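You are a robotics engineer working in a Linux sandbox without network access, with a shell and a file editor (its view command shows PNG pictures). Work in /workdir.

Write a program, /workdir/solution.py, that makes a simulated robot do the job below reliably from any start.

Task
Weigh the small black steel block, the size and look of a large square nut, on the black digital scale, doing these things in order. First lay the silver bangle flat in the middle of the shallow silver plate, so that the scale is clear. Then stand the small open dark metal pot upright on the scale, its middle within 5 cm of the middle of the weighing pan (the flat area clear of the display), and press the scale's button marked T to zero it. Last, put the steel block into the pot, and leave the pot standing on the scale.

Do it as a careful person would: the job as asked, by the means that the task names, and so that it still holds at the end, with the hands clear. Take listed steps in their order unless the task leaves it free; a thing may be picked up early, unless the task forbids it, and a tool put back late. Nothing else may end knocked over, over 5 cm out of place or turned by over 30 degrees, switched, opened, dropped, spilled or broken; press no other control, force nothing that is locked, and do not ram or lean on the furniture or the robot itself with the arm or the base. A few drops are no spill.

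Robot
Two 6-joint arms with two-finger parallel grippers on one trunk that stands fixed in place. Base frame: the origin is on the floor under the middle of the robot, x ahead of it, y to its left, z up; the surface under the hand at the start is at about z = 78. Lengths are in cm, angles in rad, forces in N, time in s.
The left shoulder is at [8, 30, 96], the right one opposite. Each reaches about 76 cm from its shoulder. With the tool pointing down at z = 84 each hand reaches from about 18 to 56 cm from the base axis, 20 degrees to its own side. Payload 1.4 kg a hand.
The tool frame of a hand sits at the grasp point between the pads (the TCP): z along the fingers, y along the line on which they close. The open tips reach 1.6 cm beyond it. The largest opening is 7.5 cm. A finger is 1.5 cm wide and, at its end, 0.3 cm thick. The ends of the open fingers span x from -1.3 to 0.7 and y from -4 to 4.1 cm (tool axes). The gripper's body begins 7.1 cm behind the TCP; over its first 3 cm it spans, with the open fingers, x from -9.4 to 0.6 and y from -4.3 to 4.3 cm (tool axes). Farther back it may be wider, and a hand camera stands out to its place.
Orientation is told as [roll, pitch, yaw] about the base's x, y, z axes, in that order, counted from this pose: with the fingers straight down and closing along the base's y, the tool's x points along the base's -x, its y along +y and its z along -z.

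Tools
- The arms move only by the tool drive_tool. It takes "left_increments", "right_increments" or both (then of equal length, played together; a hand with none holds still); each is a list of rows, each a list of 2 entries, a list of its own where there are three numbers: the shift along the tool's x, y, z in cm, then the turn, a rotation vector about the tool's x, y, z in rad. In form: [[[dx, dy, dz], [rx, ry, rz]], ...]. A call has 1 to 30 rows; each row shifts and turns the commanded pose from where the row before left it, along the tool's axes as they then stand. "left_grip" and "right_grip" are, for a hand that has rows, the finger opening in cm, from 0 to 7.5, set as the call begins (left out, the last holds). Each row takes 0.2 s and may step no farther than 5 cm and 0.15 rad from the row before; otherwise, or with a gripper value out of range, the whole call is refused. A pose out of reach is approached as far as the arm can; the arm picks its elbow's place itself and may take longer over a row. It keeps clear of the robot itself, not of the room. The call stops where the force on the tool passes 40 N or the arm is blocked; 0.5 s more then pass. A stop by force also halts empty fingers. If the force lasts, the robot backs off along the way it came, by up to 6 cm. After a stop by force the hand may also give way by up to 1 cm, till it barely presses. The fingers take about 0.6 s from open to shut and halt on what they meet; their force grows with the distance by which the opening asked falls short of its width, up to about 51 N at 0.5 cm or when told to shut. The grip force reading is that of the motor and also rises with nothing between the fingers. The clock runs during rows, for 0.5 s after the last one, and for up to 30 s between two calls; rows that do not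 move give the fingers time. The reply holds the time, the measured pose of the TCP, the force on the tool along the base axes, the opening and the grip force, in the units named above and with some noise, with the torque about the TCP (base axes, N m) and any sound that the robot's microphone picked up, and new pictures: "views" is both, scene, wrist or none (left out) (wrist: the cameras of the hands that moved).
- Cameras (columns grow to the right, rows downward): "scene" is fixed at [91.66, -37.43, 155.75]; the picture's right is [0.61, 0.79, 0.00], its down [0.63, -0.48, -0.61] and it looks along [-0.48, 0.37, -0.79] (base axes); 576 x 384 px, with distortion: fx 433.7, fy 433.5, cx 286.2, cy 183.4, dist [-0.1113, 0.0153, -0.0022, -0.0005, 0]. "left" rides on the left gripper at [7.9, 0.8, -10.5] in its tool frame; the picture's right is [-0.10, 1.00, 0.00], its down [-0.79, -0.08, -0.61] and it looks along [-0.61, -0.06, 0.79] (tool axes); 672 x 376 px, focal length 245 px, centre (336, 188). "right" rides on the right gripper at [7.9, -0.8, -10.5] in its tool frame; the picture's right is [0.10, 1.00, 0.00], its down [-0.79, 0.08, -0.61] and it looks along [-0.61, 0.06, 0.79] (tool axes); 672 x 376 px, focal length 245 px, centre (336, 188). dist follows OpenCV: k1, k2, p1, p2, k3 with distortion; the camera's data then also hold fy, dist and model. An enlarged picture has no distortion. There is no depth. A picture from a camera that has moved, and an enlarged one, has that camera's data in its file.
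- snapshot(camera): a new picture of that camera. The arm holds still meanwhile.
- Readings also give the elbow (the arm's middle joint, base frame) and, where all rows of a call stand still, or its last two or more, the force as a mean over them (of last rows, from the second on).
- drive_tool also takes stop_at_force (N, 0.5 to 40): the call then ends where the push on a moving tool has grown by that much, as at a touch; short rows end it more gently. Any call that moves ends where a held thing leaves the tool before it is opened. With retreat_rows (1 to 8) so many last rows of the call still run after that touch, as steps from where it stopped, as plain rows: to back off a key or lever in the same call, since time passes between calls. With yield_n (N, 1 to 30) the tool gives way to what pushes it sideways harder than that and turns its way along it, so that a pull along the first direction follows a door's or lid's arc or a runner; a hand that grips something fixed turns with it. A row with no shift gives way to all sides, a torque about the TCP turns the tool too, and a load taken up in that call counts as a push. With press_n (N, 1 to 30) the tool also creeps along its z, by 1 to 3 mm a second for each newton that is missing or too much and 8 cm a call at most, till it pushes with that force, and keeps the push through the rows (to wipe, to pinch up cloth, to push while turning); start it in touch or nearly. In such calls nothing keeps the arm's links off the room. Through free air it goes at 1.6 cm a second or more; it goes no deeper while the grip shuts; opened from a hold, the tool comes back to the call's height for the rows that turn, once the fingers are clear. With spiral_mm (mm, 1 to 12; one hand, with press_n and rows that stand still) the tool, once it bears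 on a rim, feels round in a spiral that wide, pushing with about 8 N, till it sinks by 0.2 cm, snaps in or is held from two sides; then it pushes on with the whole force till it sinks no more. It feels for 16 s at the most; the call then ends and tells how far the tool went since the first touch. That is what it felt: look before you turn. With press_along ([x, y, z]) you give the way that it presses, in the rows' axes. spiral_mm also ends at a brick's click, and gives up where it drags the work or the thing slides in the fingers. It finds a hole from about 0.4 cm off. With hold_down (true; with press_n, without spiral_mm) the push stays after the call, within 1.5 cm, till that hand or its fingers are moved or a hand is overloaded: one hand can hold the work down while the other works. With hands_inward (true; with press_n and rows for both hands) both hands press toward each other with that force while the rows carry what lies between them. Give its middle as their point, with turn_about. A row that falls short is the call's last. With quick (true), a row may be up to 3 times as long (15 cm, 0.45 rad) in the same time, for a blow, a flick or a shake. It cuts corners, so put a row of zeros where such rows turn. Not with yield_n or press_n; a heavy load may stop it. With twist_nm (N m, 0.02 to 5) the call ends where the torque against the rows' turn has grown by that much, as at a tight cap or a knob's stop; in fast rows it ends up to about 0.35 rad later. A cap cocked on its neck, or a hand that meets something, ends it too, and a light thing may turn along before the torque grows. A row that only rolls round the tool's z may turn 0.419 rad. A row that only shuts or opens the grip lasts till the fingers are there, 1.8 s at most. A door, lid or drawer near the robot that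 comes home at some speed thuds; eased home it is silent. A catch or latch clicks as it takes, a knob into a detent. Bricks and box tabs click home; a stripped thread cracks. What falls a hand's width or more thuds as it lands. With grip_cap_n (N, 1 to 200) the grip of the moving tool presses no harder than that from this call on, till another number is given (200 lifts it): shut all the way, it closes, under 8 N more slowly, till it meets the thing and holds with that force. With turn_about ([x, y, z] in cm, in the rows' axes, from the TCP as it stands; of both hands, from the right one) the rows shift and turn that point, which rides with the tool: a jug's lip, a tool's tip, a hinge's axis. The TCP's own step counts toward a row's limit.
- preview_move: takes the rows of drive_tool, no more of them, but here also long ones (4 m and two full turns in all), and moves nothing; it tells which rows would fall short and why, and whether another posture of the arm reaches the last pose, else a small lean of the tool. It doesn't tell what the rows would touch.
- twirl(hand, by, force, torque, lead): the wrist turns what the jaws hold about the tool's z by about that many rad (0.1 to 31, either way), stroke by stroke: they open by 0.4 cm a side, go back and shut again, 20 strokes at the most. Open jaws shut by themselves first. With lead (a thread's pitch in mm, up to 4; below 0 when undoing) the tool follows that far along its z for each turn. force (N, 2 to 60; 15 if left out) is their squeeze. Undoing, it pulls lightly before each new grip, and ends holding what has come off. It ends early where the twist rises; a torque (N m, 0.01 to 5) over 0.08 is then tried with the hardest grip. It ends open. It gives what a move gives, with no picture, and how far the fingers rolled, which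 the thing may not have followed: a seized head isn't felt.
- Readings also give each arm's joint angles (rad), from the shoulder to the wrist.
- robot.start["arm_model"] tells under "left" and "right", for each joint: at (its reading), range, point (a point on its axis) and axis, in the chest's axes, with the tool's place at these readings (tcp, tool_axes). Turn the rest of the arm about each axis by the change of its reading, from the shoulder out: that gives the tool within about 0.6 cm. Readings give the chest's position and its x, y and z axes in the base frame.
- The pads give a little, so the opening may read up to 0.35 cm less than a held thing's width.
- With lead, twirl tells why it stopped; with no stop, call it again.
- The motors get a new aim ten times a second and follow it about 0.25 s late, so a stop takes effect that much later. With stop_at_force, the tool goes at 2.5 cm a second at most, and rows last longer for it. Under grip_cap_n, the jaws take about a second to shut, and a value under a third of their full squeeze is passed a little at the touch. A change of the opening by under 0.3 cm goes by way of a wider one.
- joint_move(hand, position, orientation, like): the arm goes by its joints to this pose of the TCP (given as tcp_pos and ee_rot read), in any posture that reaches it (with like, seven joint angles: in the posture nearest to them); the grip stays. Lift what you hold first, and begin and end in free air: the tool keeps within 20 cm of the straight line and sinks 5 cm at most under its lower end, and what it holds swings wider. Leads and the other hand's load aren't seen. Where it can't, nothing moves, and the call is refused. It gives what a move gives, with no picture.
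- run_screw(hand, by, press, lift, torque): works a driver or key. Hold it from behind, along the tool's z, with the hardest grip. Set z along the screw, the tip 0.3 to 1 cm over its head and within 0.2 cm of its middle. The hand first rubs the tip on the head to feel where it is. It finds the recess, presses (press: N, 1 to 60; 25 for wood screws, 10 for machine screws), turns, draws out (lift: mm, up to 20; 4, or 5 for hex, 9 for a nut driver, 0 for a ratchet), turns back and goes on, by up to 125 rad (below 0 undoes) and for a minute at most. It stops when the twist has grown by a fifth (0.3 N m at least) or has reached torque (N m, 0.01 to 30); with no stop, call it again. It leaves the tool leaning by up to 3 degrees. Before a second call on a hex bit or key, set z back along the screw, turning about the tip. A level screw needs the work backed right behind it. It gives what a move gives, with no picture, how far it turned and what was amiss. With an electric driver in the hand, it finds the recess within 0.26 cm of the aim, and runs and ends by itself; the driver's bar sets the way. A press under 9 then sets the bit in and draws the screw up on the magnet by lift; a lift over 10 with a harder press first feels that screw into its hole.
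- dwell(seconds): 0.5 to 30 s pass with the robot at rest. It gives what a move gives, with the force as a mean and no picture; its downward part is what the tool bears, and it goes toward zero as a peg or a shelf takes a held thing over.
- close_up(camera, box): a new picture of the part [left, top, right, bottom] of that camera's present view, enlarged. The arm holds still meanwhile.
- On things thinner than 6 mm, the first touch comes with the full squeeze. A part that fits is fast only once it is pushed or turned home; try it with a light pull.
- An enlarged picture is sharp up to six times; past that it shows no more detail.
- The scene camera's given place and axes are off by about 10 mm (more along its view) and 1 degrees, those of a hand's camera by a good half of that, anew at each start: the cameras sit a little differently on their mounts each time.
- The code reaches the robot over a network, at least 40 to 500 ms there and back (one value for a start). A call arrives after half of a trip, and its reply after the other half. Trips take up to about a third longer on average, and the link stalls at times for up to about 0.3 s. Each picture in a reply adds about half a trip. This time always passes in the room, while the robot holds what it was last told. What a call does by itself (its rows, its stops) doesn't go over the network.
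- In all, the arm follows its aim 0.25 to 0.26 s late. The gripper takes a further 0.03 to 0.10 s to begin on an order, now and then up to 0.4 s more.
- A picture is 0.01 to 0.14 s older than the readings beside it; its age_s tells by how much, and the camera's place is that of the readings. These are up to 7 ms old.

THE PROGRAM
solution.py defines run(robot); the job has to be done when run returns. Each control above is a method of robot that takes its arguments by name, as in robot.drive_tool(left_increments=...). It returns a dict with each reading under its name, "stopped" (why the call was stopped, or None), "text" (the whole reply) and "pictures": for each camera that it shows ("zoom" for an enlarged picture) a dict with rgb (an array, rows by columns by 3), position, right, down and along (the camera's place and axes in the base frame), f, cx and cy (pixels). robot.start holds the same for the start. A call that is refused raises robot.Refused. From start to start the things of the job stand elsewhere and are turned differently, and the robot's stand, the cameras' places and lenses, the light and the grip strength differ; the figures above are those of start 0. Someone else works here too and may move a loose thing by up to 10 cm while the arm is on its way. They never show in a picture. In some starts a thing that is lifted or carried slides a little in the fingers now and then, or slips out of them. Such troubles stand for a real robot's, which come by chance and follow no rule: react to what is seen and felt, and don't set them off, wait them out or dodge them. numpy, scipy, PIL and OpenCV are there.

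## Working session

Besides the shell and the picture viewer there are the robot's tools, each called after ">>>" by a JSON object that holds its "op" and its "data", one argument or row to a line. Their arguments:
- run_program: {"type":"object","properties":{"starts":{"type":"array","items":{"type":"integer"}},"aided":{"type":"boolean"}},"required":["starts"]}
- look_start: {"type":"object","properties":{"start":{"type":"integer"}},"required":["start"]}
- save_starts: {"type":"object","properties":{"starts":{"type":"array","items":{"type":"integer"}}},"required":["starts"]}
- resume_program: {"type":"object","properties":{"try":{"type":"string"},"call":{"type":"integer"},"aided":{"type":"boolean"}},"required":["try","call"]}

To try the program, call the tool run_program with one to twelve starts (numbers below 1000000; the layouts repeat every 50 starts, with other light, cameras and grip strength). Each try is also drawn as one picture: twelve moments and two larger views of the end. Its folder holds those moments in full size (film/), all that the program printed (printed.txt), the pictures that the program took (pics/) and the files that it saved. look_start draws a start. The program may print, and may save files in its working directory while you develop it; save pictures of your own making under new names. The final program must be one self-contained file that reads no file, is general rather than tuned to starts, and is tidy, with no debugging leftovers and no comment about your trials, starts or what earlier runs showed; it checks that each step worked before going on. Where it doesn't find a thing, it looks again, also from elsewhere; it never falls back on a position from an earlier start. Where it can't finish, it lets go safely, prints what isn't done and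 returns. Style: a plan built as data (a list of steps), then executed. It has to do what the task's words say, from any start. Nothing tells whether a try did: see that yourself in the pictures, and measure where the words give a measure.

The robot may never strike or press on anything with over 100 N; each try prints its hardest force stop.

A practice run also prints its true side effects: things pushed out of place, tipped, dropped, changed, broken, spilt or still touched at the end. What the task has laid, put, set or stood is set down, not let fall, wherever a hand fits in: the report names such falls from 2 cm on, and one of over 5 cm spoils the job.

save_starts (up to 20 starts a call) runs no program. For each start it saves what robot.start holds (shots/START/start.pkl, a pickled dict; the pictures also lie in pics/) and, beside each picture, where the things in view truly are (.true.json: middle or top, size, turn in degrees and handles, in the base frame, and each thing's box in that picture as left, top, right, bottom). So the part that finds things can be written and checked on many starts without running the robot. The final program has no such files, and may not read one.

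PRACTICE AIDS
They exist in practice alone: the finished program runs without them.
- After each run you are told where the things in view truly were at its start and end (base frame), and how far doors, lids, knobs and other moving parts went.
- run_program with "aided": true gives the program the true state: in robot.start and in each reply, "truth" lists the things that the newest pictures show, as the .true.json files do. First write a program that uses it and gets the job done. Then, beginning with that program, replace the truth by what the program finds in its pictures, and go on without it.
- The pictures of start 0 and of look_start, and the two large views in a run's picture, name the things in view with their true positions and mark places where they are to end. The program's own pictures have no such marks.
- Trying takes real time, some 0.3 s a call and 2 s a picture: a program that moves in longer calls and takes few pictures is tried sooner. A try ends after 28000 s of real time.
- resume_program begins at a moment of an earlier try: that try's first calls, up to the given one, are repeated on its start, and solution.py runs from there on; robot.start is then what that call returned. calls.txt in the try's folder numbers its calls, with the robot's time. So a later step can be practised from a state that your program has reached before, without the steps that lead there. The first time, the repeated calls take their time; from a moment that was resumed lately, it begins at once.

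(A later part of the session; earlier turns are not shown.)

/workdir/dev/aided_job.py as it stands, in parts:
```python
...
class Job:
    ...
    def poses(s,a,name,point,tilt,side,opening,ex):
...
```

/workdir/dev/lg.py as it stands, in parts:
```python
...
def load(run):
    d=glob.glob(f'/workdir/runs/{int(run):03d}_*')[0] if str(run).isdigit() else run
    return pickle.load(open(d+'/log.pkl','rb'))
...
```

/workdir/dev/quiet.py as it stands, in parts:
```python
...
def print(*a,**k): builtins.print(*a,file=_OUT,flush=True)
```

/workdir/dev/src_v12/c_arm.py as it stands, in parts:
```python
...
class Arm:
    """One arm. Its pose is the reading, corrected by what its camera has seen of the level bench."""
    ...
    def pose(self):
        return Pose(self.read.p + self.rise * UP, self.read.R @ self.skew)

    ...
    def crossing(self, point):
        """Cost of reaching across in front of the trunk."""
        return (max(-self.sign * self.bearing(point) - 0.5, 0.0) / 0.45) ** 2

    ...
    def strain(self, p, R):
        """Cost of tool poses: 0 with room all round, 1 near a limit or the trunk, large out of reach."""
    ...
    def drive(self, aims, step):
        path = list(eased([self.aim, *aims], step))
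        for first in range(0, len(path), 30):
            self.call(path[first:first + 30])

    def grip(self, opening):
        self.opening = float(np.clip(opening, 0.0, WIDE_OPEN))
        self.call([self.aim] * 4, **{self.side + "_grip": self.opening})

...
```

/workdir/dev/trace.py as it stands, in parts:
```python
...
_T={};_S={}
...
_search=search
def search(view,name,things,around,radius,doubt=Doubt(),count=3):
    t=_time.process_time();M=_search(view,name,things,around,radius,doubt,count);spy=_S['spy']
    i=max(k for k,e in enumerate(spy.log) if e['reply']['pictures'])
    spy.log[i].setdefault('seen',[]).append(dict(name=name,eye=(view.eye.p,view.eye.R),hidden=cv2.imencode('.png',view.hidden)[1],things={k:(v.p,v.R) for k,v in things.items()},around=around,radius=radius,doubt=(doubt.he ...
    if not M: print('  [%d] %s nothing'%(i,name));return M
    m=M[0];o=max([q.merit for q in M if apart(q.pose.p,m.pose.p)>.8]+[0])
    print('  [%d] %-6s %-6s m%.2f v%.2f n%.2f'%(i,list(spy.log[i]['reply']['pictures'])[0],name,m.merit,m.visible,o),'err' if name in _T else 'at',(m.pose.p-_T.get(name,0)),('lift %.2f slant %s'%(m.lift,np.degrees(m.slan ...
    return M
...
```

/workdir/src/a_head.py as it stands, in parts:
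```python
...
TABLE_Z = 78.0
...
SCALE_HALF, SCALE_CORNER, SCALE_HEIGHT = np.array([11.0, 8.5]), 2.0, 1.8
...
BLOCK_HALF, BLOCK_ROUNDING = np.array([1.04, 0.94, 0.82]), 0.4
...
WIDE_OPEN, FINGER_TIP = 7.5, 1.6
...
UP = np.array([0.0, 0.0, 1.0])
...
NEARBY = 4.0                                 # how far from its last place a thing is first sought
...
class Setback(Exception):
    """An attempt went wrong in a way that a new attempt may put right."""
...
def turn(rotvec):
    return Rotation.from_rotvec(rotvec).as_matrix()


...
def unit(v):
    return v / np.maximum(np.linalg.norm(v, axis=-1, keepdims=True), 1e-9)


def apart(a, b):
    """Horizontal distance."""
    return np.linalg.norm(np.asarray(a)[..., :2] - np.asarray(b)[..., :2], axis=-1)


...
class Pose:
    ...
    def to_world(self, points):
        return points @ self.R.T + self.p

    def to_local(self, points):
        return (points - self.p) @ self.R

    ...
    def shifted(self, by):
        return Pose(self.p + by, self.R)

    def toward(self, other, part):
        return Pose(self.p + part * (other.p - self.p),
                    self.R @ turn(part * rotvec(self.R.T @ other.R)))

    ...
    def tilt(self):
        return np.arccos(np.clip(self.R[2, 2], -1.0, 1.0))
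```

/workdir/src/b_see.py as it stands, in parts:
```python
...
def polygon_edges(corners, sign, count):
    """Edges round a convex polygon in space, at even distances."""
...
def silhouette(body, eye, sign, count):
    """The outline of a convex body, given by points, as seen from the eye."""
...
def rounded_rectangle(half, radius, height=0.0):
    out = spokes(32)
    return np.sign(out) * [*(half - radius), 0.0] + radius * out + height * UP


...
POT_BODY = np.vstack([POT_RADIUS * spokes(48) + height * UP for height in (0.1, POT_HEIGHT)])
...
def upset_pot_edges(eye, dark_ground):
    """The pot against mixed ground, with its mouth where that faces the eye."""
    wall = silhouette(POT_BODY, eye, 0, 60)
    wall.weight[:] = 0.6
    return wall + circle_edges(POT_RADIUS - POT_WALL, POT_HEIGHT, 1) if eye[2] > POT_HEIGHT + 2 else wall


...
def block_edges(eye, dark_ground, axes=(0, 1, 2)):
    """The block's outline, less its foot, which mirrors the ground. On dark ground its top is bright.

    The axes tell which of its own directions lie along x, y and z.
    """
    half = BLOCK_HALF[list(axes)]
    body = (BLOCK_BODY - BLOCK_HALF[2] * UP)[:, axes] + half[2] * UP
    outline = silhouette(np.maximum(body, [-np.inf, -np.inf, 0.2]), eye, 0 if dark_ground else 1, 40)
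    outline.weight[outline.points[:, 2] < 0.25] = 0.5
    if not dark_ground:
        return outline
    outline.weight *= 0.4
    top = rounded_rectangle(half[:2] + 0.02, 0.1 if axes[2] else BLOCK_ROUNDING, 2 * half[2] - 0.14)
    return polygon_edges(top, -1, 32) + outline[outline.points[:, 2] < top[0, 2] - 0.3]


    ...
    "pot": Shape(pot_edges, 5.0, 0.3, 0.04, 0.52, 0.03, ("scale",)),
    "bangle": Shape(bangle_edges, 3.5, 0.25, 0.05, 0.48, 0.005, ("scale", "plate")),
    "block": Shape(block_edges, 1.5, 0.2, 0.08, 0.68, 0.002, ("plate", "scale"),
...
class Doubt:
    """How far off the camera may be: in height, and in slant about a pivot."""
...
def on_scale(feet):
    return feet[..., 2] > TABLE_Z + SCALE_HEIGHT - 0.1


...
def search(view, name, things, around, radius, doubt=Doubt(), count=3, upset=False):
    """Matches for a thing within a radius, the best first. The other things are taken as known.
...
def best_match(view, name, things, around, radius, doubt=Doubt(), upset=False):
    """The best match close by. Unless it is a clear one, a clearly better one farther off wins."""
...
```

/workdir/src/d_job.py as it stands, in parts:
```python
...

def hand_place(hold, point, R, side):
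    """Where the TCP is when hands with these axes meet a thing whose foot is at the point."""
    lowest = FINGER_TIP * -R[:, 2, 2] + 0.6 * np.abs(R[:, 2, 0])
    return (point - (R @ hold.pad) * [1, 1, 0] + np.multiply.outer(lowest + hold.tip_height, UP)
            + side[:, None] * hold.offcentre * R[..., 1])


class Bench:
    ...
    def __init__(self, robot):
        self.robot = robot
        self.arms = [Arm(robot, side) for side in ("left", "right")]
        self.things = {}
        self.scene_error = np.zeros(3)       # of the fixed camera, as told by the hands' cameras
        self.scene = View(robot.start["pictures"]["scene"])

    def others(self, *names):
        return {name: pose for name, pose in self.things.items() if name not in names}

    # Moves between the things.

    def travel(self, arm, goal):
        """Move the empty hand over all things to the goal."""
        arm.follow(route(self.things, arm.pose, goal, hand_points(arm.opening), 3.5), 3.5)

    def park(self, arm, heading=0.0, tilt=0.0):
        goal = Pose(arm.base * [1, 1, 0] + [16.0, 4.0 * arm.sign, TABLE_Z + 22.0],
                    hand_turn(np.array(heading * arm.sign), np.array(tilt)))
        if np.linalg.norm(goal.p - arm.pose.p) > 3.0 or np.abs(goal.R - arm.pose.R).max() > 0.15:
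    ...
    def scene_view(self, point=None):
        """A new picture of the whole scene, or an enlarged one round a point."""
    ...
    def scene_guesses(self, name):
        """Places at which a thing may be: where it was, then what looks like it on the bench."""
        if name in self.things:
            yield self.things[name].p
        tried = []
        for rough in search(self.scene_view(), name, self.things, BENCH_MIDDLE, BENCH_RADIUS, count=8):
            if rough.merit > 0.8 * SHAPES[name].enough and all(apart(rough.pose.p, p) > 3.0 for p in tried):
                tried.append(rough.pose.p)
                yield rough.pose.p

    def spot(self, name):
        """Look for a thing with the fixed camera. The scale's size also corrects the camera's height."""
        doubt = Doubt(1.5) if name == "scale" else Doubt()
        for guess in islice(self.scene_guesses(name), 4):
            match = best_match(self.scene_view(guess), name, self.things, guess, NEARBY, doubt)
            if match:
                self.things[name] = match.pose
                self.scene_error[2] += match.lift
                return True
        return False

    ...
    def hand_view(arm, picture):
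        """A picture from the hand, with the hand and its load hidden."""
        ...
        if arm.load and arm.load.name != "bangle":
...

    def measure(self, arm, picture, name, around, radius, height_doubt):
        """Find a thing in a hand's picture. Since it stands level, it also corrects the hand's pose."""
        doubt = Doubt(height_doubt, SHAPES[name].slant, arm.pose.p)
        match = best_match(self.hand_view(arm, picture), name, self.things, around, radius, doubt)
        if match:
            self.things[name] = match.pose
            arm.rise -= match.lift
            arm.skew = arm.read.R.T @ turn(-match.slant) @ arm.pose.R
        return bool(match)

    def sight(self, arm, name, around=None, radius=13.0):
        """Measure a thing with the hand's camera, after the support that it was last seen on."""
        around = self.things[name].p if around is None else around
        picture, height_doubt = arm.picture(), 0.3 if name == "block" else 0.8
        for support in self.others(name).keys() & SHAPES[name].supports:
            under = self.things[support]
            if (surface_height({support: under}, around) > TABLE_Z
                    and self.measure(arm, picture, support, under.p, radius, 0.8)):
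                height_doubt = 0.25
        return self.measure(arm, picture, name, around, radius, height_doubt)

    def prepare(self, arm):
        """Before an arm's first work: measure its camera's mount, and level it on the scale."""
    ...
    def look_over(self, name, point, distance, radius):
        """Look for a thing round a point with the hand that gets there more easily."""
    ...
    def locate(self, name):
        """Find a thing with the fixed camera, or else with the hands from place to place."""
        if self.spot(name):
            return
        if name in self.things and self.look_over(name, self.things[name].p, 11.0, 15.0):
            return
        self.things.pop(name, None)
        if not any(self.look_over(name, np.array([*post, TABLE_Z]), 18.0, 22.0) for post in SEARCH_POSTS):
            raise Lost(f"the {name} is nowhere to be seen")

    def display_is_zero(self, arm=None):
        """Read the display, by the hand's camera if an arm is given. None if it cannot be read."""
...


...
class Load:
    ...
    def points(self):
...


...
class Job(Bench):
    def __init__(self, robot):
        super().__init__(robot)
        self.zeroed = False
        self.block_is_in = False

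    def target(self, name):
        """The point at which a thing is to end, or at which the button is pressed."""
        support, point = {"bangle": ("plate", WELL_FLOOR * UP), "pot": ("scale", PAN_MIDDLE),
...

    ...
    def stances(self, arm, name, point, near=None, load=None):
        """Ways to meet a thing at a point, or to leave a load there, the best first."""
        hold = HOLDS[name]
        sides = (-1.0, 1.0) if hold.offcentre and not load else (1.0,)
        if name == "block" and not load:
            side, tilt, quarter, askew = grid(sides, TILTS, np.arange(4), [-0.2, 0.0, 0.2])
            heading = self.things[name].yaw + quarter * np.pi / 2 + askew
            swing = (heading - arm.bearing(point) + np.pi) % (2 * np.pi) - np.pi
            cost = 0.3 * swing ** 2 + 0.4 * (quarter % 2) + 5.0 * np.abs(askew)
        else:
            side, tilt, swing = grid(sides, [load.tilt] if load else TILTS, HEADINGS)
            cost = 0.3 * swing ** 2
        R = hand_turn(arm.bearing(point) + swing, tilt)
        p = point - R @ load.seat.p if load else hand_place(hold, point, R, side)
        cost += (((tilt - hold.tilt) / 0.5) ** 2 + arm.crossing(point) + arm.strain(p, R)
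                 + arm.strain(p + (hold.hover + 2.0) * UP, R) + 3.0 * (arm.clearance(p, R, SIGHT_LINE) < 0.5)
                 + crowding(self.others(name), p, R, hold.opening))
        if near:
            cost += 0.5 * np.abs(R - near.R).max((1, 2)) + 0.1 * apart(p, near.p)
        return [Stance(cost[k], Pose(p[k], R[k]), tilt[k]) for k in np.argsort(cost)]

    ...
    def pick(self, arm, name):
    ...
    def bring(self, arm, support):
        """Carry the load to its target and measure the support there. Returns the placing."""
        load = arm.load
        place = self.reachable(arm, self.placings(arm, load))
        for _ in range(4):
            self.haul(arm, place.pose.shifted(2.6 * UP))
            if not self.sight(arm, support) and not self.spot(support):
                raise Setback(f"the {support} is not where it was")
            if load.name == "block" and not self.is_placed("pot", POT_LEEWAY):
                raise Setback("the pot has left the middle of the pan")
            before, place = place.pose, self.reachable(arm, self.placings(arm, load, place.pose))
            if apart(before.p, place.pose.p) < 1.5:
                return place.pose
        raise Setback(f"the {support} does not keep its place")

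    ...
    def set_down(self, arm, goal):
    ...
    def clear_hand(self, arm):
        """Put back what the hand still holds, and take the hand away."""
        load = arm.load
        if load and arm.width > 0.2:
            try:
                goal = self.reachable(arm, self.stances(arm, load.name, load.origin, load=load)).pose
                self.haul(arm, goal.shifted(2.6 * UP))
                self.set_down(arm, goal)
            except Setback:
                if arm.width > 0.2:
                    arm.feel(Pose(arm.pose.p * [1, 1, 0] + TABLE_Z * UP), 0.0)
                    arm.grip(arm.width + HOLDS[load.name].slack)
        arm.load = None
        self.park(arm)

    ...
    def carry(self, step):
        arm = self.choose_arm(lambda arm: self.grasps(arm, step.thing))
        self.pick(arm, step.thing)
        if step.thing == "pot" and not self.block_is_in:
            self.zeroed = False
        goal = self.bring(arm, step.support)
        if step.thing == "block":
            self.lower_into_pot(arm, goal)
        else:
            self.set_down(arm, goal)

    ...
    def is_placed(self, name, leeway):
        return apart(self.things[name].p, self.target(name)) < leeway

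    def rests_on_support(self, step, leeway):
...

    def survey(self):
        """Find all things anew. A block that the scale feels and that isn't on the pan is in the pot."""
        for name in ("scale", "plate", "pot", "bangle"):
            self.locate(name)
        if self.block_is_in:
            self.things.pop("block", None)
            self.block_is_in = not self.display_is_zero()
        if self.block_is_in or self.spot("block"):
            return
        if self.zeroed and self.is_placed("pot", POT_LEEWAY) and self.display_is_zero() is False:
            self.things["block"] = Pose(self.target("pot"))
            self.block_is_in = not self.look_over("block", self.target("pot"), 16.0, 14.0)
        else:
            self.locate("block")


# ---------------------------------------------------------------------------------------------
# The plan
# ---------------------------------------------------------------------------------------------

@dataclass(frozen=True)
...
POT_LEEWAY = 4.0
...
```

View /workdir/dev/w.png

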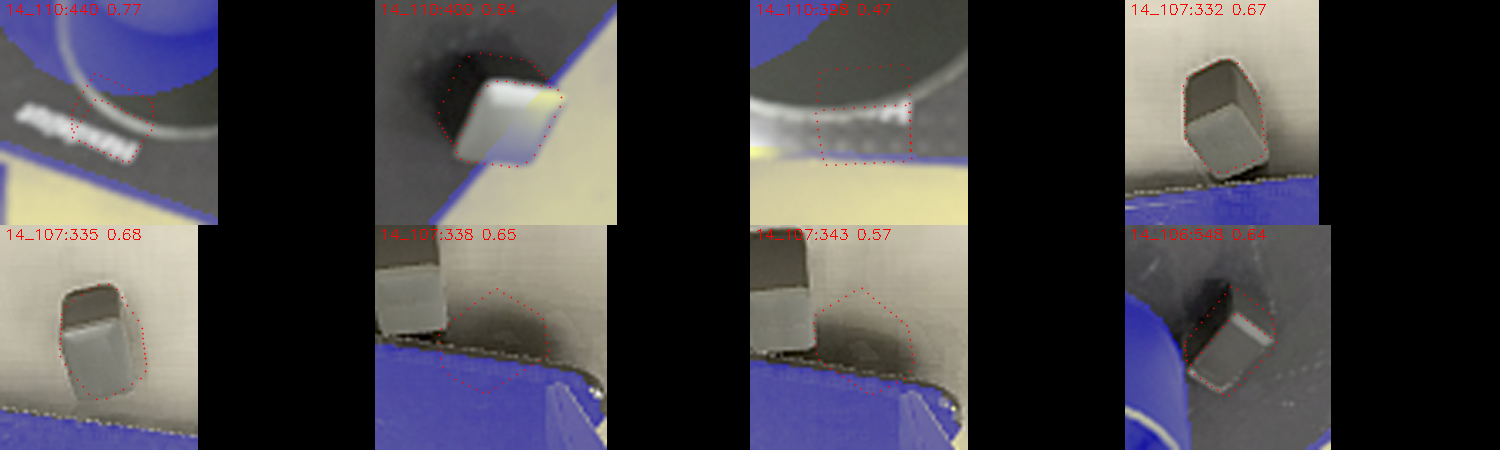

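```bash
cd /workdir && python3 - <<'E'
def rep(a,b):
    global s
    assert s.count(a)==1,(s.count(a),a);s=s.replace(a,b)
p='src/b_see.py';s=open(p).read()
rep('''    if not dark_ground:
        return outline
    outline.weight *= 0.4
    top = rounded_rectangle(half[:2] + 0.02, 0.1 if axes[2] else BLOCK_ROUNDING, 2 * half[2] - 0.14)
    return polygon_edges(top, -1, 32) + outline[outline.points[:, 2] < top[0, 2] - 0.3]
''','''    on_end = axes[2] == 0
    if not dark_ground and not on_end:
        return outline
    outline.weight *= 0.4 if dark_ground else 1.0
    top = rounded_rectangle(half[:2] + 0.02, BLOCK_ROUNDING if on_end else 0.1, 2 * half[2] - 0.14)
    return polygon_edges(top, -1 if dark_ground else 0, 32) + outline[outline.points[:, 2] < top[0, 2] - 0.3]
''')
rep('''0.48, 0.005, ("scale", "plate")),''','''0.48, 0.005, ("scale", "plate"), trust=0.08),''')
rep('''    wall = silhouette(POT_BODY, eye, 0, 60)
    wall.weight[:] = 0.6
''','''    wall = silhouette(POT_BODY, eye, 0 if dark_ground else 1, 60)
    wall.weight[:] = 0.6
''')
open(p,'w').write(s)

p='src/d_job.py';s=open(p).read()
rep('''        self.things = {}
''','''        self.things = {}
        self.upset = {}                      # last places of things that may lean or have tumbled
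''')
rep('''    # Moves between the things.
''','''    def last_place(self, name):
        return self.things.get(name) or self.upset.get(name)

    # Moves between the things.
''')
rep('''        if name in self.things:
            yield self.things[name].p
''','''        if self.last_place(name):
            yield self.last_place(name).p
''')
rep('''        for guess in islice(self.scene_guesses(name), 4):
            match = best_match(self.scene_view(guess), name, self.things, guess, NEARBY, doubt)
''','''        upset = name in self.upset
        for guess in islice(self.scene_guesses(name), 4):
            match = best_match(self.scene_view(guess), name, self.things, guess,
                               10.0 if upset else NEARBY, doubt, upset)
''')
rep('''        match = best_match(self.hand_view(arm, picture), name, self.things, around, radius, doubt)
''','''        match = best_match(self.hand_view(arm, picture), name, self.things, around, radius, doubt,
                           name in self.upset)
''')
rep('''                height_doubt = 0.25
        return''','''                height_doubt = 0.25
        if name == "block" and on_scale(around):
            self.measure(arm, picture, "pot", self.things["pot"].p, NEARBY, height_doubt)
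        return''')
rep('''        if name in self.things and self.look_over(name, self.things[name].p, 11.0, 15.0):
''','''        if self.last_place(name) and self.look_over(name, self.last_place(name).p, 11.0, 15.0):
''')
rep('''def hand_place(hold, point, R, side):
    """Where the TCP is when hands with these axes meet a thing whose foot is at the point."""
    lowest = FINGER_TIP * -R[:, 2, 2] + 0.6 * np.abs(R[:, 2, 0])
    return (point - (R @ hold.pad) * [1, 1, 0] + np.multiply.outer(lowest + hold.tip_height, UP)
            + side[:, None] * hold.offcentre * R[..., 1])
''','''def hand_offset(hold, R, side):
    """Where the TCP is, from a thing's foot, when hands with these axes meet it."""
    lowest = FINGER_TIP * -R[:, 2, 2] + 0.6 * np.abs(R[:, 2, 0])
    return (np.multiply.outer(lowest + hold.tip_height, UP) - (R @ hold.pad) * [1, 1, 0]
            + side[:, None] * hold.offcentre * R[..., 1])
''')
rep('''        p = point - R @ load.seat.p if load else hand_place(hold, point, R, side)
        cost += (((tilt - hold.tilt) / 0.5) ** 2 + arm.crossing(point) + arm.strain(p, R)
''','''        if load:
            p = point - R @ load.seat.p
        else:
            lean = self.things.get(name, Pose(point)).lean
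            p, R = point + hand_offset(hold, R, side) @ lean.T, lean @ R
        cost += (((tilt - hold.tilt) / 0.5) ** 2 + 40.0 * R[:, 2, 1] ** 2 + arm.crossing(point) + arm.strain(p, R)
''')
rep('''        self.block_is_in = False

''','''        self.block_is_in = False
        self.handled = None                  # the thing of a carry that has not come to its end

''')
rep('''        load = arm.load
        if load and arm.width > 0.2:
            try:''','''        load = arm.load
        if load and arm.width <= 0.2:
            self.things[load.name] = Pose(arm.pose.to_world(load.seat.p) * [1, 1, 0] + TABLE_Z * UP)
        elif load:
            try:''')
rep('''        self.pick(arm, step.thing)
''','''        self.handled = step.thing
        self.pick(arm, step.thing)
''')
rep('''            self.set_down(arm, goal)

    def press''','''            self.set_down(arm, goal)
        self.handled = None
        self.upset.pop(step.thing, None)

    def press''')
rep('''        return apart(self.things[name].p, self.target(name)) < leeway
''','''        return apart(self.things[name].p, self.target(name)) < leeway and self.things[name].tilt < 0.1
''')
rep(s[s.index('    def survey(self):'):s.index('# ----',s.index('    def survey(self):'))],'''    def survey(self):
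        """Find all things anew. A block that the scale feels and that isn't on the pan is in the pot."""
        if self.handled in self.things:
            self.upset[self.handled] = self.things.pop(self.handled)
        self.handled = None
        for name in ("scale", "plate", "pot", "bangle"):
            self.locate(name)
        if self.block_is_in:
            self.things.pop("block", None)
            self.block_is_in = not self.display_is_zero()
        elif ("block" in self.upset and self.zeroed and self.is_placed("pot", POT_LEEWAY)
              and self.display_is_zero() is False):
            self.things["block"] = Pose(self.target("pot"))
            self.block_is_in = not (self.spot("block") or self.look_over("block", self.target("pot"), 16.0, 14.0))
            return
        if not self.block_is_in:
            self.locate("block")


''')
open(p,'w').write(s)

p='src/a_head.py';s=open(p).read()
rep('''        return np.arccos(np.clip(self.R[2, 2], -1.0, 1.0))
''','''        return np.arccos(np.clip(self.R[2, 2], -1.0, 1.0))

    @property
    def lean(self):
        """The least rotation that takes the vertical to its own z."""
        return turn(self.tilt * unit(np.cross(UP, self.R[:, 2])))
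''')
open(p,'w').write(s)

p='dev/trace.py';s=open(p).read()
rep("def search(view,name,things,around,radius,doubt=Doubt(),count=3):","def search(view,name,things,around,radius,doubt=Doubt(),count=3,upset=False):")
rep("_search(view,name,things,around,radius,doubt,count)","_search(view,name,things,around,radius,doubt,count,upset)")
rep("'MISS' if m.merit","('UP %.0f %.0fs'%(np.degrees(m.pose.tilt),_time.process_time()-t)) if upset else '','MISS' if m.merit")
open(p,'w').write(s)
E
python3 dev/t_up.py 14_107:block:326:345 14_114:pot:174:215 14_118:pot:164:175
cat > dev/exp5.py <<'E'
# ---- dev: drop the pot at the scale's edge (twice), then the block over the pan, the bangle at an edge
import random as _random
_DROP={}
_follow=Arm.follow
def _gap(job,n,P):
    if n=='bangle' and _DROP['plate']: return apart(P,job.things['plate'].p)-4.0
    return (np.abs(job.things['scale'].to_local(P)[:2])-SCALE_HALF).max() if n!='block' else apart(P,job.things['pot'].p)
def _fo(a,poses,step):
    job=_S['job']
    if 'rng' not in _DROP:
        _DROP['rng']=g=_random.Random(int(job.scene.grey.sum()));_DROP['plate']=g.random()<.6
        _DROP['f']={'bangle':[g.uniform(0,6) if _DROP['plate'] else g.uniform(0,2.5)],'pot':[g.uniform(0,2.8)],'block':[g.uniform(4.5,12)]}
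    if a.load and _DROP['f'].get(a.load.name):
        n=a.load.name;d=_DROP['f'][n][0];s=-1 if n=='bangle' and not _DROP['plate'] else 1
        last=a.pose
        for k,p in enumerate(poses):
            for f in np.arange(0,1.01,.1):
                q=last.toward(p,f)
                if s*(_gap(job,n,q.to_world(a.load.seat.p))-d)<=0:
                    _DROP['f'][n].pop(0);_follow(a,poses[:k]+[q],step);a.grip(a.width+1.2);a.drive([a.aim.shifted(7*UP)],1.5);a.grip(0.0)
                    job.scene_view();print('DROPPED',n,'%.2f'%d,'at',_T.get(n),'tilt',_T.get(n+'t'),'scale-local',job.things['scale'].to_local(_T.get(n)))
                    raise Setback('injected slip')
            last=p
    _follow(a,poses,step)
Arm.follow=_fo
E
dev/build.sh exp5
```

```text
14_107 326 left r15 was 0.75 now 0.86 v0.51 n0.51 err [-0.27 -0.39 -0.3 ] tilt 0/90 dir 0 1.6s
14_107 332 left r13 was 0.52 now 0.77 v1.00 n0.39 err [ 0.03 -0.33 -0.3 ] tilt 0/90 dir 0 1.3s
14_107 335 left r13 was 0.59 now 0.60 v1.00 n0.50 err [ 0.09 -0.32 -0.3 ] tilt 0/90 dir 0 1.2s
14_107 338 left r13 was 0.65 now 0.65 v0.51 n0.61 err [ 3.18 -2.56 -0.3 ] tilt 0/90 dir 0 1.3s
14_107 340 left r20 was 0.59 now 0.74 v1.00 n0.29 err [-0.36 -0.31 -0.3 ] tilt 0/90 dir 0 2.1s
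14_107 343 left r13 was 0.51 now 0.69 v1.00 n0.57 err [ 0.18 -0.27 -0.3 ] tilt 0/90 dir 0 1.2s
14_114 174 zoom r4 was 0.09 now 0.22 v1.00 n0.20 err [ 3.01 -2.86 -0.68] tilt 91/30 dir 45 0.5s
14_114 175 scene r58 was 0.54 now 0.54 v1.00 n0.44 err [ 9.87 39.57 -1.15] tilt 0/30 dir 0 0.7s
14_114 176 zoom r4 was 0.45 now 0.48 v1.00 n0.48 err [ 8.34 41.38 -0.66] tilt 90/30 dir 120 0.5s
14_114 177 zoom r4 was 0.32 now 0.41 v1.00 n0.41 err [-16.22  19.2   -0.65] tilt 90/30 dir -90 0.5s
14_114 180 right r15 was 0.54 now 0.91 v1.00 n0.45 err [-0.27  0.47 -0.01] tilt 33/30 dir -89 15.4s
14_114 188 right r13 was 0.46 now 0.89 v1.00 n0.46 err [-0.18  0.64  0.21] tilt 31/30 dir -89 11.6s
14_114 190 right r20 was 0.71 now 0.90 v1.00 n0.71 err [-0.2   0.63 -0.04] tilt 31/30 dir -89 22.6s
14_114 193 right r13 was 0.43 now 0.86 v1.00 n0.55 err [-0.19  0.68  1.71] tilt 31/30 dir -88 12.5s
14_114 197 right r13 was 0.37 now 0.79 v0.98 n0.56 err [-0.21  0.55  1.64] tilt 28/28 dir -90 12.2s
14_114 209 zoom r4 was 0.32 now 0.74 v1.00 n0.58 err [0.58 0.   0.37] tilt 23/24 dir -85 0.7s
14_114 210 scene r58 was 0.54 now 0.54 v1.00 n0.44 err [ 9.98 40.17 -0.95] tilt 0/24 dir 0 0.7s
14_114 211 zoom r4 was 0.46 now 0.48 v1.00 n0.47 err [ 8.15 39.2  -0.46] tilt 90/24 dir -135 0.5s
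14_114 212 zoom r4 was 0.34 now 0.42 v1.00 n0.39 err [-16.09  19.81  -0.45] tilt 90/24 dir -90 0.6s
14_118 164 zoom r4 was 0.43 now 0.52 v1.00 n0.47 err [ 0.7  -1.03 -0.1 ] tilt 17/27 dir 26 0.6s
14_118 165 scene r58 was 0.56 now 0.56 v1.00 n0.53 err [-0.21 -1.18 -1.05] tilt 0/27 dir 0 0.7s
14_118 166 zoom r4 was 0.58 now 0.73 v1.00 n0.51 err [-0.16 -0.61  0.4 ] tilt 33/27 dir -0 0.7s
14_118 173 right r13 was 0.38 now 0.90 v1.00 n0.49 err [-0.14  1.2  -0.22] tilt 28/27 dir 2 11.6s
```

>>> {"op": "run_program", "data": {
  "starts": [100,101,103,104,106,108,110,113,114,118],
  "aided": true
}}

```text
start 100: the program ran to its end; ended at 907 s after 471 calls; force stops 0; side effects: none; picture: runs/015_start100/film.png
truly, at the start (base frame, cm): silver bangle middle [48.8, -6.6, 80.1], turned -90.0 degrees; silver plate top [64.3, 19.6, 78.5], turned -101.0 degrees; punch pot middle [59.2, -29.6, 80.7], turned -70.0 degrees; scale pan top [48.8, -6.6, 79.8], turned -90.0 degrees; scale tare button middle [38.4, -12.1, 79.9], slid to -0.0 (shut 0.0, open 0.2); steel die block middle [41.1, 20.7, 78.8], turned 106.0 degrees; scale middle [47.0, -6.6, 78.9], turned -90.0 degrees; middle left upper drawer middle [42.7, -12.5, 63.7], slid to 0.0 (shut 0.0, open 34.0)
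truly, at the end (base frame, cm): silver bangle middle [64.8, 20.2, 78.8], turned -50.0 degrees; silver plate top [64.3, 19.6, 78.5], turned -101.0 degrees; punch pot middle [48.2, -6.8, 82.5], turned -100.0 degrees; scale pan top [48.8, -6.7, 79.8], turned -90.0 degrees; scale tare button middle [38.4, -12.2, 79.9], slid to -0.0 (shut 0.0, open 0.2); steel die block middle [48.5, -6.6, 81.0], turned 29.0 degrees; scale middle [47.0, -6.7, 78.9], turned -90.0 degrees; far left upper drawer middle [42.7, 44.5, 63.7], slid to 0.0 (shut 0.0, open 34.0)
truly, parts that move: scale tare button slides from 0 (shut) to 2 (open) mm: -0 at the start, -0 to 2 on the way, -0 at the end; middle left upper drawer slides from 0 (shut) to 340 (open) mm: 0 at the start, 0 to 0 on the way, 0 at the end; far left upper drawer slides from 0 (shut) to 340 (open) mm: 0 at the start, 0 to 0 on the way, 0 at the end; middle left lower drawer slides from 0 (shut) to 340 (open) mm: 0 at the start, 0 to 0 on the way, 0 at the end

start 101: the program ran to its end; ended at 972 s after 533 calls; force stops 0; side effects: none; picture: runs/015_start101/film.png
truly, at the start (base frame, cm): silver bangle middle [58.7, 0.0, 80.1], turned -90.0 degrees; silver plate top [66.2, 26.5, 78.5], turned -174.0 degrees; punch pot middle [60.9, -27.6, 80.7], turned -164.0 degrees; scale pan top [58.7, 0.0, 79.8], turned -90.0 degrees; scale tare button middle [48.3, -5.5, 79.9], slid to -0.0 (shut 0.0, open 0.2); steel die block middle [45.1, 24.7, 78.8], turned -41.0 degrees; scale middle [56.9, 0.0, 78.9], turned -90.0 degrees; middle left upper drawer middle [42.7, -12.5, 63.7], slid to 0.0 (shut 0.0, open 34.0)
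truly, at the end (base frame, cm): silver bangle middle [67.2, 26.4, 78.8], turned -37.0 degrees; silver plate top [66.2, 26.5, 78.5], turned -174.0 degrees; punch pot middle [59.0, 0.7, 82.5], turned 180.0 degrees; scale pan top [58.7, 0.0, 79.8], turned -90.0 degrees; scale tare button middle [48.3, -5.5, 79.9], slid to -0.0 (shut 0.0, open 0.2); steel die block middle [60.4, -0.2, 81.0], turned -120.0 degrees
truly, parts that move: scale tare button slides from 0 (shut) to 2 (open) mm: -0 at the start, -0 to 2 on the way, -0 at the end; middle left upper drawer slides from 0 (shut) to 340 (open) mm: 0 at the start, 0 to 0 on the way, 0 at the end; far left upper drawer slides from 0 (shut) to 340 (open) mm: 0 at the start, 0 to 0 on the way, 0 at the end; middle left lower drawer slides from 0 (shut) to 340 (open) mm: 0 at the start, 0 to 0 on the way, 0 at the end; far left lower drawer slides from 0 (shut) to 340 (open) mm: 0 at the start, 0 to 0 on the way, 0 at the end

start 103: the program ran to its end; ended at 524 s after 307 calls; force stops 0; side effects: none; picture: runs/015_start103/film.png
truly, at the start (base frame, cm): silver bangle middle [48.8, -20.1, 80.1], turned -90.0 degrees; silver plate top [66.6, 3.2, 78.5], turned -54.0 degrees; punch pot middle [45.4, -42.3, 80.7], turned 129.0 degrees; scale pan top [48.8, -20.1, 79.8], turned -90.0 degrees; scale tare button middle [38.4, -25.6, 79.9], slid to -0.0 (shut 0.0, open 0.2); steel die block middle [27.7, -10.1, 78.8], turned -158.0 degrees; scale middle [47.0, -20.1, 78.9], turned -90.0 degrees; middle left upper drawer middle [42.7, -17.5, 63.7], slid to 0.0 (shut 0.0, open 34.0)
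truly, at the end (base frame, cm): silver bangle middle [69.3, 2.4, 78.8], turned -110.0 degrees; silver plate top [67.7, 2.7, 78.5], turned -62.0 degrees; punch pot middle [45.4, -42.3, 80.7], turned 129.0 degrees; scale pan top [48.8, -20.1, 79.8], turned -90.0 degrees; scale tare button middle [38.4, -25.6, 79.9], slid to -0.0 (shut 0.0, open 0.2); steel die block middle [27.7, -10.1, 78.8], turned -158.0 degrees; scale middle [47.0, -20.1, 78.9], turned -90.0 degrees; far left upper drawer middle [42.7, 39.5, 63.7], slid to 0.0 (shut 0.0, open 34.0)
truly, parts that move: scale tare button slides from 0 (shut) to 2 (open) mm: -0 at the start, -0 to -0 on the way, -0 at the end; middle left upper drawer slides from 0 (shut) to 340 (open) mm: 0 at the start, 0 to 0 on the way, 0 at the end; far left upper drawer slides from 0 (shut) to 340 (open) mm: 0 at the start, 0 to 0 on the way, 0 at the end; middle left lower drawer slides from 0 (shut) to 340 (open) mm: 0 at the start, 0 to 0 on the way, 0 at the end

start 104: the program ran to its end; ended at 825 s after 475 calls; force stops 0; side effects: none; picture: runs/015_start104/film.png
truly, at the start (base frame, cm): silver bangle middle [48.8, -9.6, 80.1], turned -90.0 degrees; silver plate top [57.8, 11.5, 78.5], turned 118.0 degrees; punch pot middle [52.4, -26.5, 80.7], turned 40.0 degrees; scale pan top [48.8, -9.6, 79.8], turned -90.0 degrees; scale tare button middle [38.4, -15.1, 79.9], slid to -0.0 (shut 0.0, open 0.2); steel die block middle [36.4, 16.6, 78.8], turned -140.0 degrees; scale middle [47.0, -9.6, 78.9], turned -90.0 degrees; silver offering plate middle [57.8, 11.5, 78.8], turned 118.0 degrees; middle left upper drawer middle [42.7, -17.5, 63.7], slid to 0.0 (shut 0.0, open 34.0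)
truly, at the end (base frame, cm): silver bangle middle [60.3, 10.1, 78.8], turned -60.0 degrees; silver plate top [59.4, 10.7, 78.5], turned 106.0 degrees; punch pot middle [49.1, -9.7, 82.5], turned 5.0 degrees; scale pan top [48.8, -9.6, 79.8], turned -90.0 degrees; scale tare button middle [38.4, -15.1, 79.9], slid to -0.0 (shut 0.0, open 0.2); steel die block middle [49.3, -9.2, 81.0], turned -62.0 degrees; scale middle [47.0, -9.6, 78.9], turned -90.0 degrees; far left upper drawer middle [42.7, 39.5, 63.7], slid to 0.0 (shut 0.0, open 34.0)
truly, parts that move: scale tare button slides from 0 (shut) to 2 (open) mm: -0 at the start, -0 to 2 on the way, -0 at the end; middle left upper drawer slides from 0 (shut) to 340 (open) mm: 0 at the start, 0 to 0 on the way, 0 at the end; far left upper drawer slides from 0 (shut) to 340 (open) mm: 0 at the start, 0 to 0 on the way, 0 at the end; middle left lower drawer slides from 0 (shut) to 340 (open) mm: 0 at the start, 0 to 0 on the way, 0 at the end

start 106: the program ran to its end; ended at 730 s after 399 calls; force stops 0; side effects: none; picture: runs/015_start106/film.png
truly, at the start (base frame, cm): silver bangle middle [51.5, -5.0, 80.1], turned -90.0 degrees; silver plate top [57.6, 22.8, 78.5], turned 22.0 degrees; punch pot middle [54.4, -20.0, 80.7], turned -91.0 degrees; scale pan top [51.5, -5.0, 79.8], turned -90.0 degrees; scale tare button middle [41.1, -10.5, 79.9], slid to -0.0 (shut 0.0, open 0.2); steel die block middle [30.3, 3.7, 78.8], turned -87.0 degrees; scale middle [49.7, -5.0, 78.9], turned -90.0 degrees; middle left upper drawer middle [42.7, -17.5, 63.7], slid to 0.0 (shut 0.0, open 34.0); silver offering plate middle [57.6, 22.8, 78.8], turned 22.0 degrees
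truly, at the end (base frame, cm): silver bangle middle [58.4, 23.3, 78.8], turned 58.0 degrees; silver plate top [57.5, 23.0, 78.5], turned 26.0 degrees; punch pot middle [51.4, -5.2, 82.5], turned -99.0 degrees; scale pan top [51.5, -5.0, 79.8], turned -90.0 degrees; scale tare button middle [41.1, -10.5, 79.9], slid to -0.0 (shut 0.0, open 0.2); steel die block middle [51.7, -5.1, 81.0], turned -150.0 degrees; silver offering plate middle [57.5, 23.0, 78.8], turned 26.0 degrees
truly, parts that move: scale tare button slides from 0 (shut) to 2 (open) mm: -0 at the start, -0 to 2 on the way, -0 at the end; middle left upper drawer slides from 0 (shut) to 340 (open) mm: 0 at the start, 0 to 0 on the way, 0 at the end; far left upper drawer slides from 0 (shut) to 340 (open) mm: 0 at the start, 0 to 0 on the way, 0 at the end; middle left lower drawer slides from 0 (shut) to 340 (open) mm: 0 at the start, 0 to 0 on the way, 0 at the end; far left lower drawer slides from 0 (shut) to 340 (open) mm: 0 at the start, 0 to 0 on the way, 0 at the end

start 108: the program ran to its end; ended at 775 s after 450 calls; force stops 0; side effects: none; picture: runs/015_start108/film.png
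truly, at the start (base frame, cm): silver bangle middle [48.8, -13.1, 80.1], turned -90.0 degrees; silver plate top [53.8, 14.9, 78.5], turned 27.0 degrees; punch pot middle [57.4, -42.8, 80.7], turned 80.0 degrees; scale pan top [48.8, -13.1, 79.8], turned -90.0 degrees; scale tare button middle [38.4, -18.6, 79.9], slid to -0.0 (shut 0.0, open 0.2); steel die block middle [39.2, 3.7, 78.8], turned -151.0 degrees; scale middle [47.0, -13.1, 78.9], turned -90.0 degrees; silver offering plate middle [53.8, 14.9, 78.8], turned 27.0 degrees; middle left upper drawer middle [42.7, -12.5, 63.7], slid to 0.0 (shut 0.0, open 34.0)
truly, at the end (base frame, cm): silver bangle middle [54.1, 14.6, 78.8], turned -77.0 degrees; silver plate top [53.8, 14.9, 78.5], turned 27.0 degrees; punch pot middle [49.0, -12.7, 82.5], turned -150.0 degrees; scale pan top [48.8, -13.1, 79.8], turned -90.0 degrees; scale tare button middle [38.4, -18.6, 79.9], slid to -0.0 (shut 0.0, open 0.2); steel die block middle [49.4, -12.6, 81.2], turned 109.0 degrees; scale middle [47.0, -13.1, 78.9], turned -90.0 degrees; silver offering plate middle [53.8, 14.9, 78.8], turned 27.0 degrees; far left upper drawer middle [42.7, 44.5, 63.7], slid to 0.0 (shut 0.0, open 34.0)
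truly, parts that move: scale tare button slides from 0 (shut) to 2 (open) mm: -0 at the start, -0 to 2 on the way, -0 at the end; middle left upper drawer slides from 0 (shut) to 340 (open) mm: 0 at the start, 0 to 0 on the way, 0 at the end; far left upper drawer slides from 0 (shut) to 340 (open) mm: 0 at the start, 0 to 0 on the way, 0 at the end; middle left lower drawer slides from 0 (shut) to 340 (open) mm: 0 at the start, 0 to 0 on the way, 0 at the end

start 110: the program ran to its end; ended at 1184 s after 630 calls; force stops 0; side effects: none; picture: runs/015_start110/film.png
truly, at the start (base frame, cm): silver bangle middle [48.8, -13.7, 80.1], turned -90.0 degrees; silver plate top [55.3, 17.6, 78.5], turned 80.0 degrees; punch pot middle [43.3, -35.8, 80.7], turned 20.0 degrees; scale pan top [48.8, -13.7, 79.8], turned -90.0 degrees; scale tare button middle [38.4, -19.2, 79.9], slid to -0.0 (shut 0.0, open 0.2); steel die block middle [36.3, 15.6, 78.8], turned -169.0 degrees; scale middle [47.0, -13.7, 78.9], turned -90.0 degrees; silver offering plate middle [55.3, 17.6, 78.8], turned 80.0 degrees; middle left upper drawer middle [42.7, -12.5, 63.7], slid to 0.0 (shut 0.0, open 34.0)
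truly, at the end (base frame, cm): silver bangle middle [55.8, 17.6, 78.8], turned -124.0 degrees; silver plate top [55.3, 17.8, 78.5], turned 85.0 degrees; punch pot middle [48.8, -13.5, 82.5], turned -180.0 degrees; scale pan top [48.8, -13.7, 79.8], turned -90.0 degrees; scale tare button middle [38.4, -19.2, 79.9], slid to -0.0 (shut 0.0, open 0.2); steel die block middle [49.0, -13.9, 81.0], turned 114.0 degrees; scale middle [47.0, -13.7, 78.9], turned -90.0 degrees; silver offering plate middle [55.3, 17.8, 78.8], turned 85.0 degrees
truly, parts that move: scale tare button slides from 0 (shut) to 2 (open) mm: -0 at the start, -0 to 2 on the way, -0 at the end; middle left upper drawer slides from 0 (shut) to 340 (open) mm: 0 at the start, 0 to 0 on the way, 0 at the end; far left upper drawer slides from 0 (shut) to 340 (open) mm: 0 at the start, 0 to 0 on the way, 0 at the end; middle left lower drawer slides from 0 (shut) to 340 (open) mm: 0 at the start, 0 to 0 on the way, 0 at the end; far left lower drawer slides from 0 (shut) to 340 (open) mm: 0 at the start, 0 to 0 on the way, 0 at the end

start 113: the program ran to its end; ended at 669 s after 365 calls; force stops 0; side effects: none; picture: runs/015_start113/film.png
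truly, at the start (base frame, cm): silver bangle middle [35.1, -5.0, 80.1], turned -90.0 degrees; silver plate top [38.7, 28.6, 78.5], turned 104.0 degrees; punch pot middle [38.7, -28.4, 80.7], turned 94.0 degrees; scale pan top [35.1, -5.0, 79.8], turned -90.0 degrees; scale tare button middle [24.7, -10.5, 79.9], slid to -0.0 (shut 0.0, open 0.2); steel die block middle [26.8, 8.6, 78.8], turned -100.0 degrees; silver offering plate middle [38.7, 28.6, 78.8], turned 104.0 degrees; scale middle [33.3, -5.0, 78.9], turned -90.0 degrees; middle left upper drawer middle [42.7, -17.5, 63.7], slid to 0.0 (shut 0.0, open 34.0); far left upper drawer middle [42.7, 39.5, 63.7], slid to 0.0 (shut 0.0, open 34.0); finished hollow crown middle [69.3, 36.0, 84.1], turned -90.0 degrees
truly, at the end (base frame, cm): silver bangle middle [38.9, 28.3, 78.8], turned 6.0 degrees; silver plate top [38.7, 28.4, 78.5], turned 104.0 degrees; punch pot middle [34.5, -5.4, 82.5], turned 95.0 degrees; scale pan top [35.1, -5.0, 79.8], turned -90.0 degrees; scale tare button middle [24.7, -10.5, 79.9], slid to -0.0 (shut 0.0, open 0.2); steel die block middle [34.5, -5.4, 81.0], turned -139.0 degrees; silver offering plate middle [38.7, 28.4, 78.8], turned 104.0 degrees; scale middle [33.3, -5.0, 78.9], turned -90.0 degrees; far left upper drawer middle [42.7, 39.5, 63.7], slid to 0.0 (shut 0.0, open 34.0)
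truly, parts that move: scale tare button slides from 0 (shut) to 2 (open) mm: -0 at the start, -0 to 2 on the way, -0 at the end; middle left upper drawer slides from 0 (shut) to 340 (open) mm: 0 at the start, 0 to 0 on the way, 0 at the end; far left upper drawer slides from 0 (shut) to 340 (open) mm: 0 at the start, 0 to 0 on the way, 0 at the end; middle left lower drawer slides from 0 (shut) to 340 (open) mm: 0 at the start, 0 to 0 on the way, 0 at the end; far left lower drawer slides from 0 (shut) to 340 (open) mm: 0 at the start, 0 to 0 on the way, 0 at the end

start 114: the program ran to its end; ended at 559 s after 378 calls; force stops 0; side effects: none; picture: runs/015_start114/film.png
truly, at the start (base frame, cm): silver bangle middle [41.8, 0.0, 80.1], turned -90.0 degrees; silver plate top [44.5, 29.6, 78.5], turned -139.0 degrees; punch pot middle [42.6, -19.2, 80.7], turned 131.0 degrees; scale pan top [41.8, 0.0, 79.8], turned -90.0 degrees; scale tare button middle [31.4, -5.5, 79.9], slid to -0.0 (shut 0.0, open 0.2); steel die block middle [33.7, 12.1, 78.8], turned 65.0 degrees; scale middle [40.0, 0.0, 78.9], turned -90.0 degrees; silver offering plate middle [44.5, 29.6, 78.8], turned -139.0 degrees; middle left upper drawer middle [42.7, -12.5, 63.7], slid to 0.0 (shut 0.0, open 34.0)
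truly, at the end (base frame, cm): silver bangle middle [45.2, 29.7, 78.8], turned 25.0 degrees; silver plate top [44.9, 29.7, 78.5], turned -140.0 degrees; punch pot middle [41.6, 0.3, 82.5], turned 107.0 degrees; scale pan top [41.8, 0.0, 79.8], turned -90.0 degrees; scale tare button middle [31.4, -5.5, 79.9], slid to -0.0 (shut 0.0, open 0.2); steel die block middle [41.5, 0.5, 81.2], turned 50.0 degrees; silver offering plate middle [44.9, 29.7, 78.8], turned -140.0 degrees; scale middle [40.0, 0.0, 78.9], turned -90.0 degrees
truly, parts that move: scale tare button slides from 0 (shut) to 2 (open) mm: -0 at the start, -0 to 2 on the way, -0 at the end; middle left upper drawer slides from 0 (shut) to 340 (open) mm: 0 at the start, 0 to 0 on the way, 0 at the end; far left upper drawer slides from 0 (shut) to 340 (open) mm: 0 at the start, 0 to 0 on the way, 0 at the end; middle left lower drawer slides from 0 (shut) to 340 (open) mm: 0 at the start, 0 to 0 on the way, 0 at the end; far left lower drawer slides from 0 (shut) to 340 (open) mm: 0 at the start, 0 to 0 on the way, 0 at the end

start 118: the program ran to its end; ended at 577 s after 379 calls; force stops 0; side effects: none; picture: runs/015_start118/film.png
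truly, at the start (base frame, cm): silver bangle middle [43.2, 0.0, 80.1], turned -90.0 degrees; silver plate top [53.1, 33.4, 78.5], turned -111.0 degrees; punch pot middle [58.9, -5.9, 80.7], turned -60.0 degrees; scale pan top [43.2, 0.0, 79.8], turned -90.0 degrees; scale tare button middle [32.8, -5.5, 79.9], slid to -0.0 (shut 0.0, open 0.2); steel die block middle [41.0, 15.1, 78.8], turned -179.0 degrees; scale middle [41.4, 0.0, 78.9], turned -90.0 degrees; silver offering plate middle [53.1, 33.4, 78.8], turned -111.0 degrees; middle left upper drawer middle [47.7, -12.5, 63.7], slid to 0.0 (shut 0.0, open 34.0)
truly, at the end (base frame, cm): silver bangle middle [53.2, 33.3, 78.8], turned -115.0 degrees; silver plate top [53.1, 33.6, 78.5], turned -105.0 degrees; punch pot middle [43.5, 0.9, 82.5], turned -40.0 degrees; scale pan top [43.2, 0.0, 79.8], turned -90.0 degrees; scale tare button middle [32.8, -5.5, 79.9], slid to -0.0 (shut 0.0, open 0.2); steel die block middle [44.0, 0.7, 81.0], turned -34.0 degrees; silver offering plate middle [53.1, 33.6, 78.8], turned -105.0 degrees; scale middle [41.4, 0.0, 78.9], turned -90.0 degrees
truly, parts that move: scale tare button slides from 0 (shut) to 2 (open) mm: -0 at the start, -0 to 2 on the way, -0 at the end; middle left upper drawer slides from 0 (shut) to 340 (open) mm: 0 at the start, 0 to 0 on the way, 0 at the end; middle left lower drawer slides from 0 (shut) to 340 (open) mm: 0 at the start, 0 to 0 on the way, 0 at the end; far left upper drawer slides from 0 (shut) to 340 (open) mm: 0 at the start, 0 to 0 on the way, 0 at the end; far left lower drawer slides from 0 (shut) to 340 (open) mm: 0 at the start, 0 to 0 on the way, 0 at the end
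```

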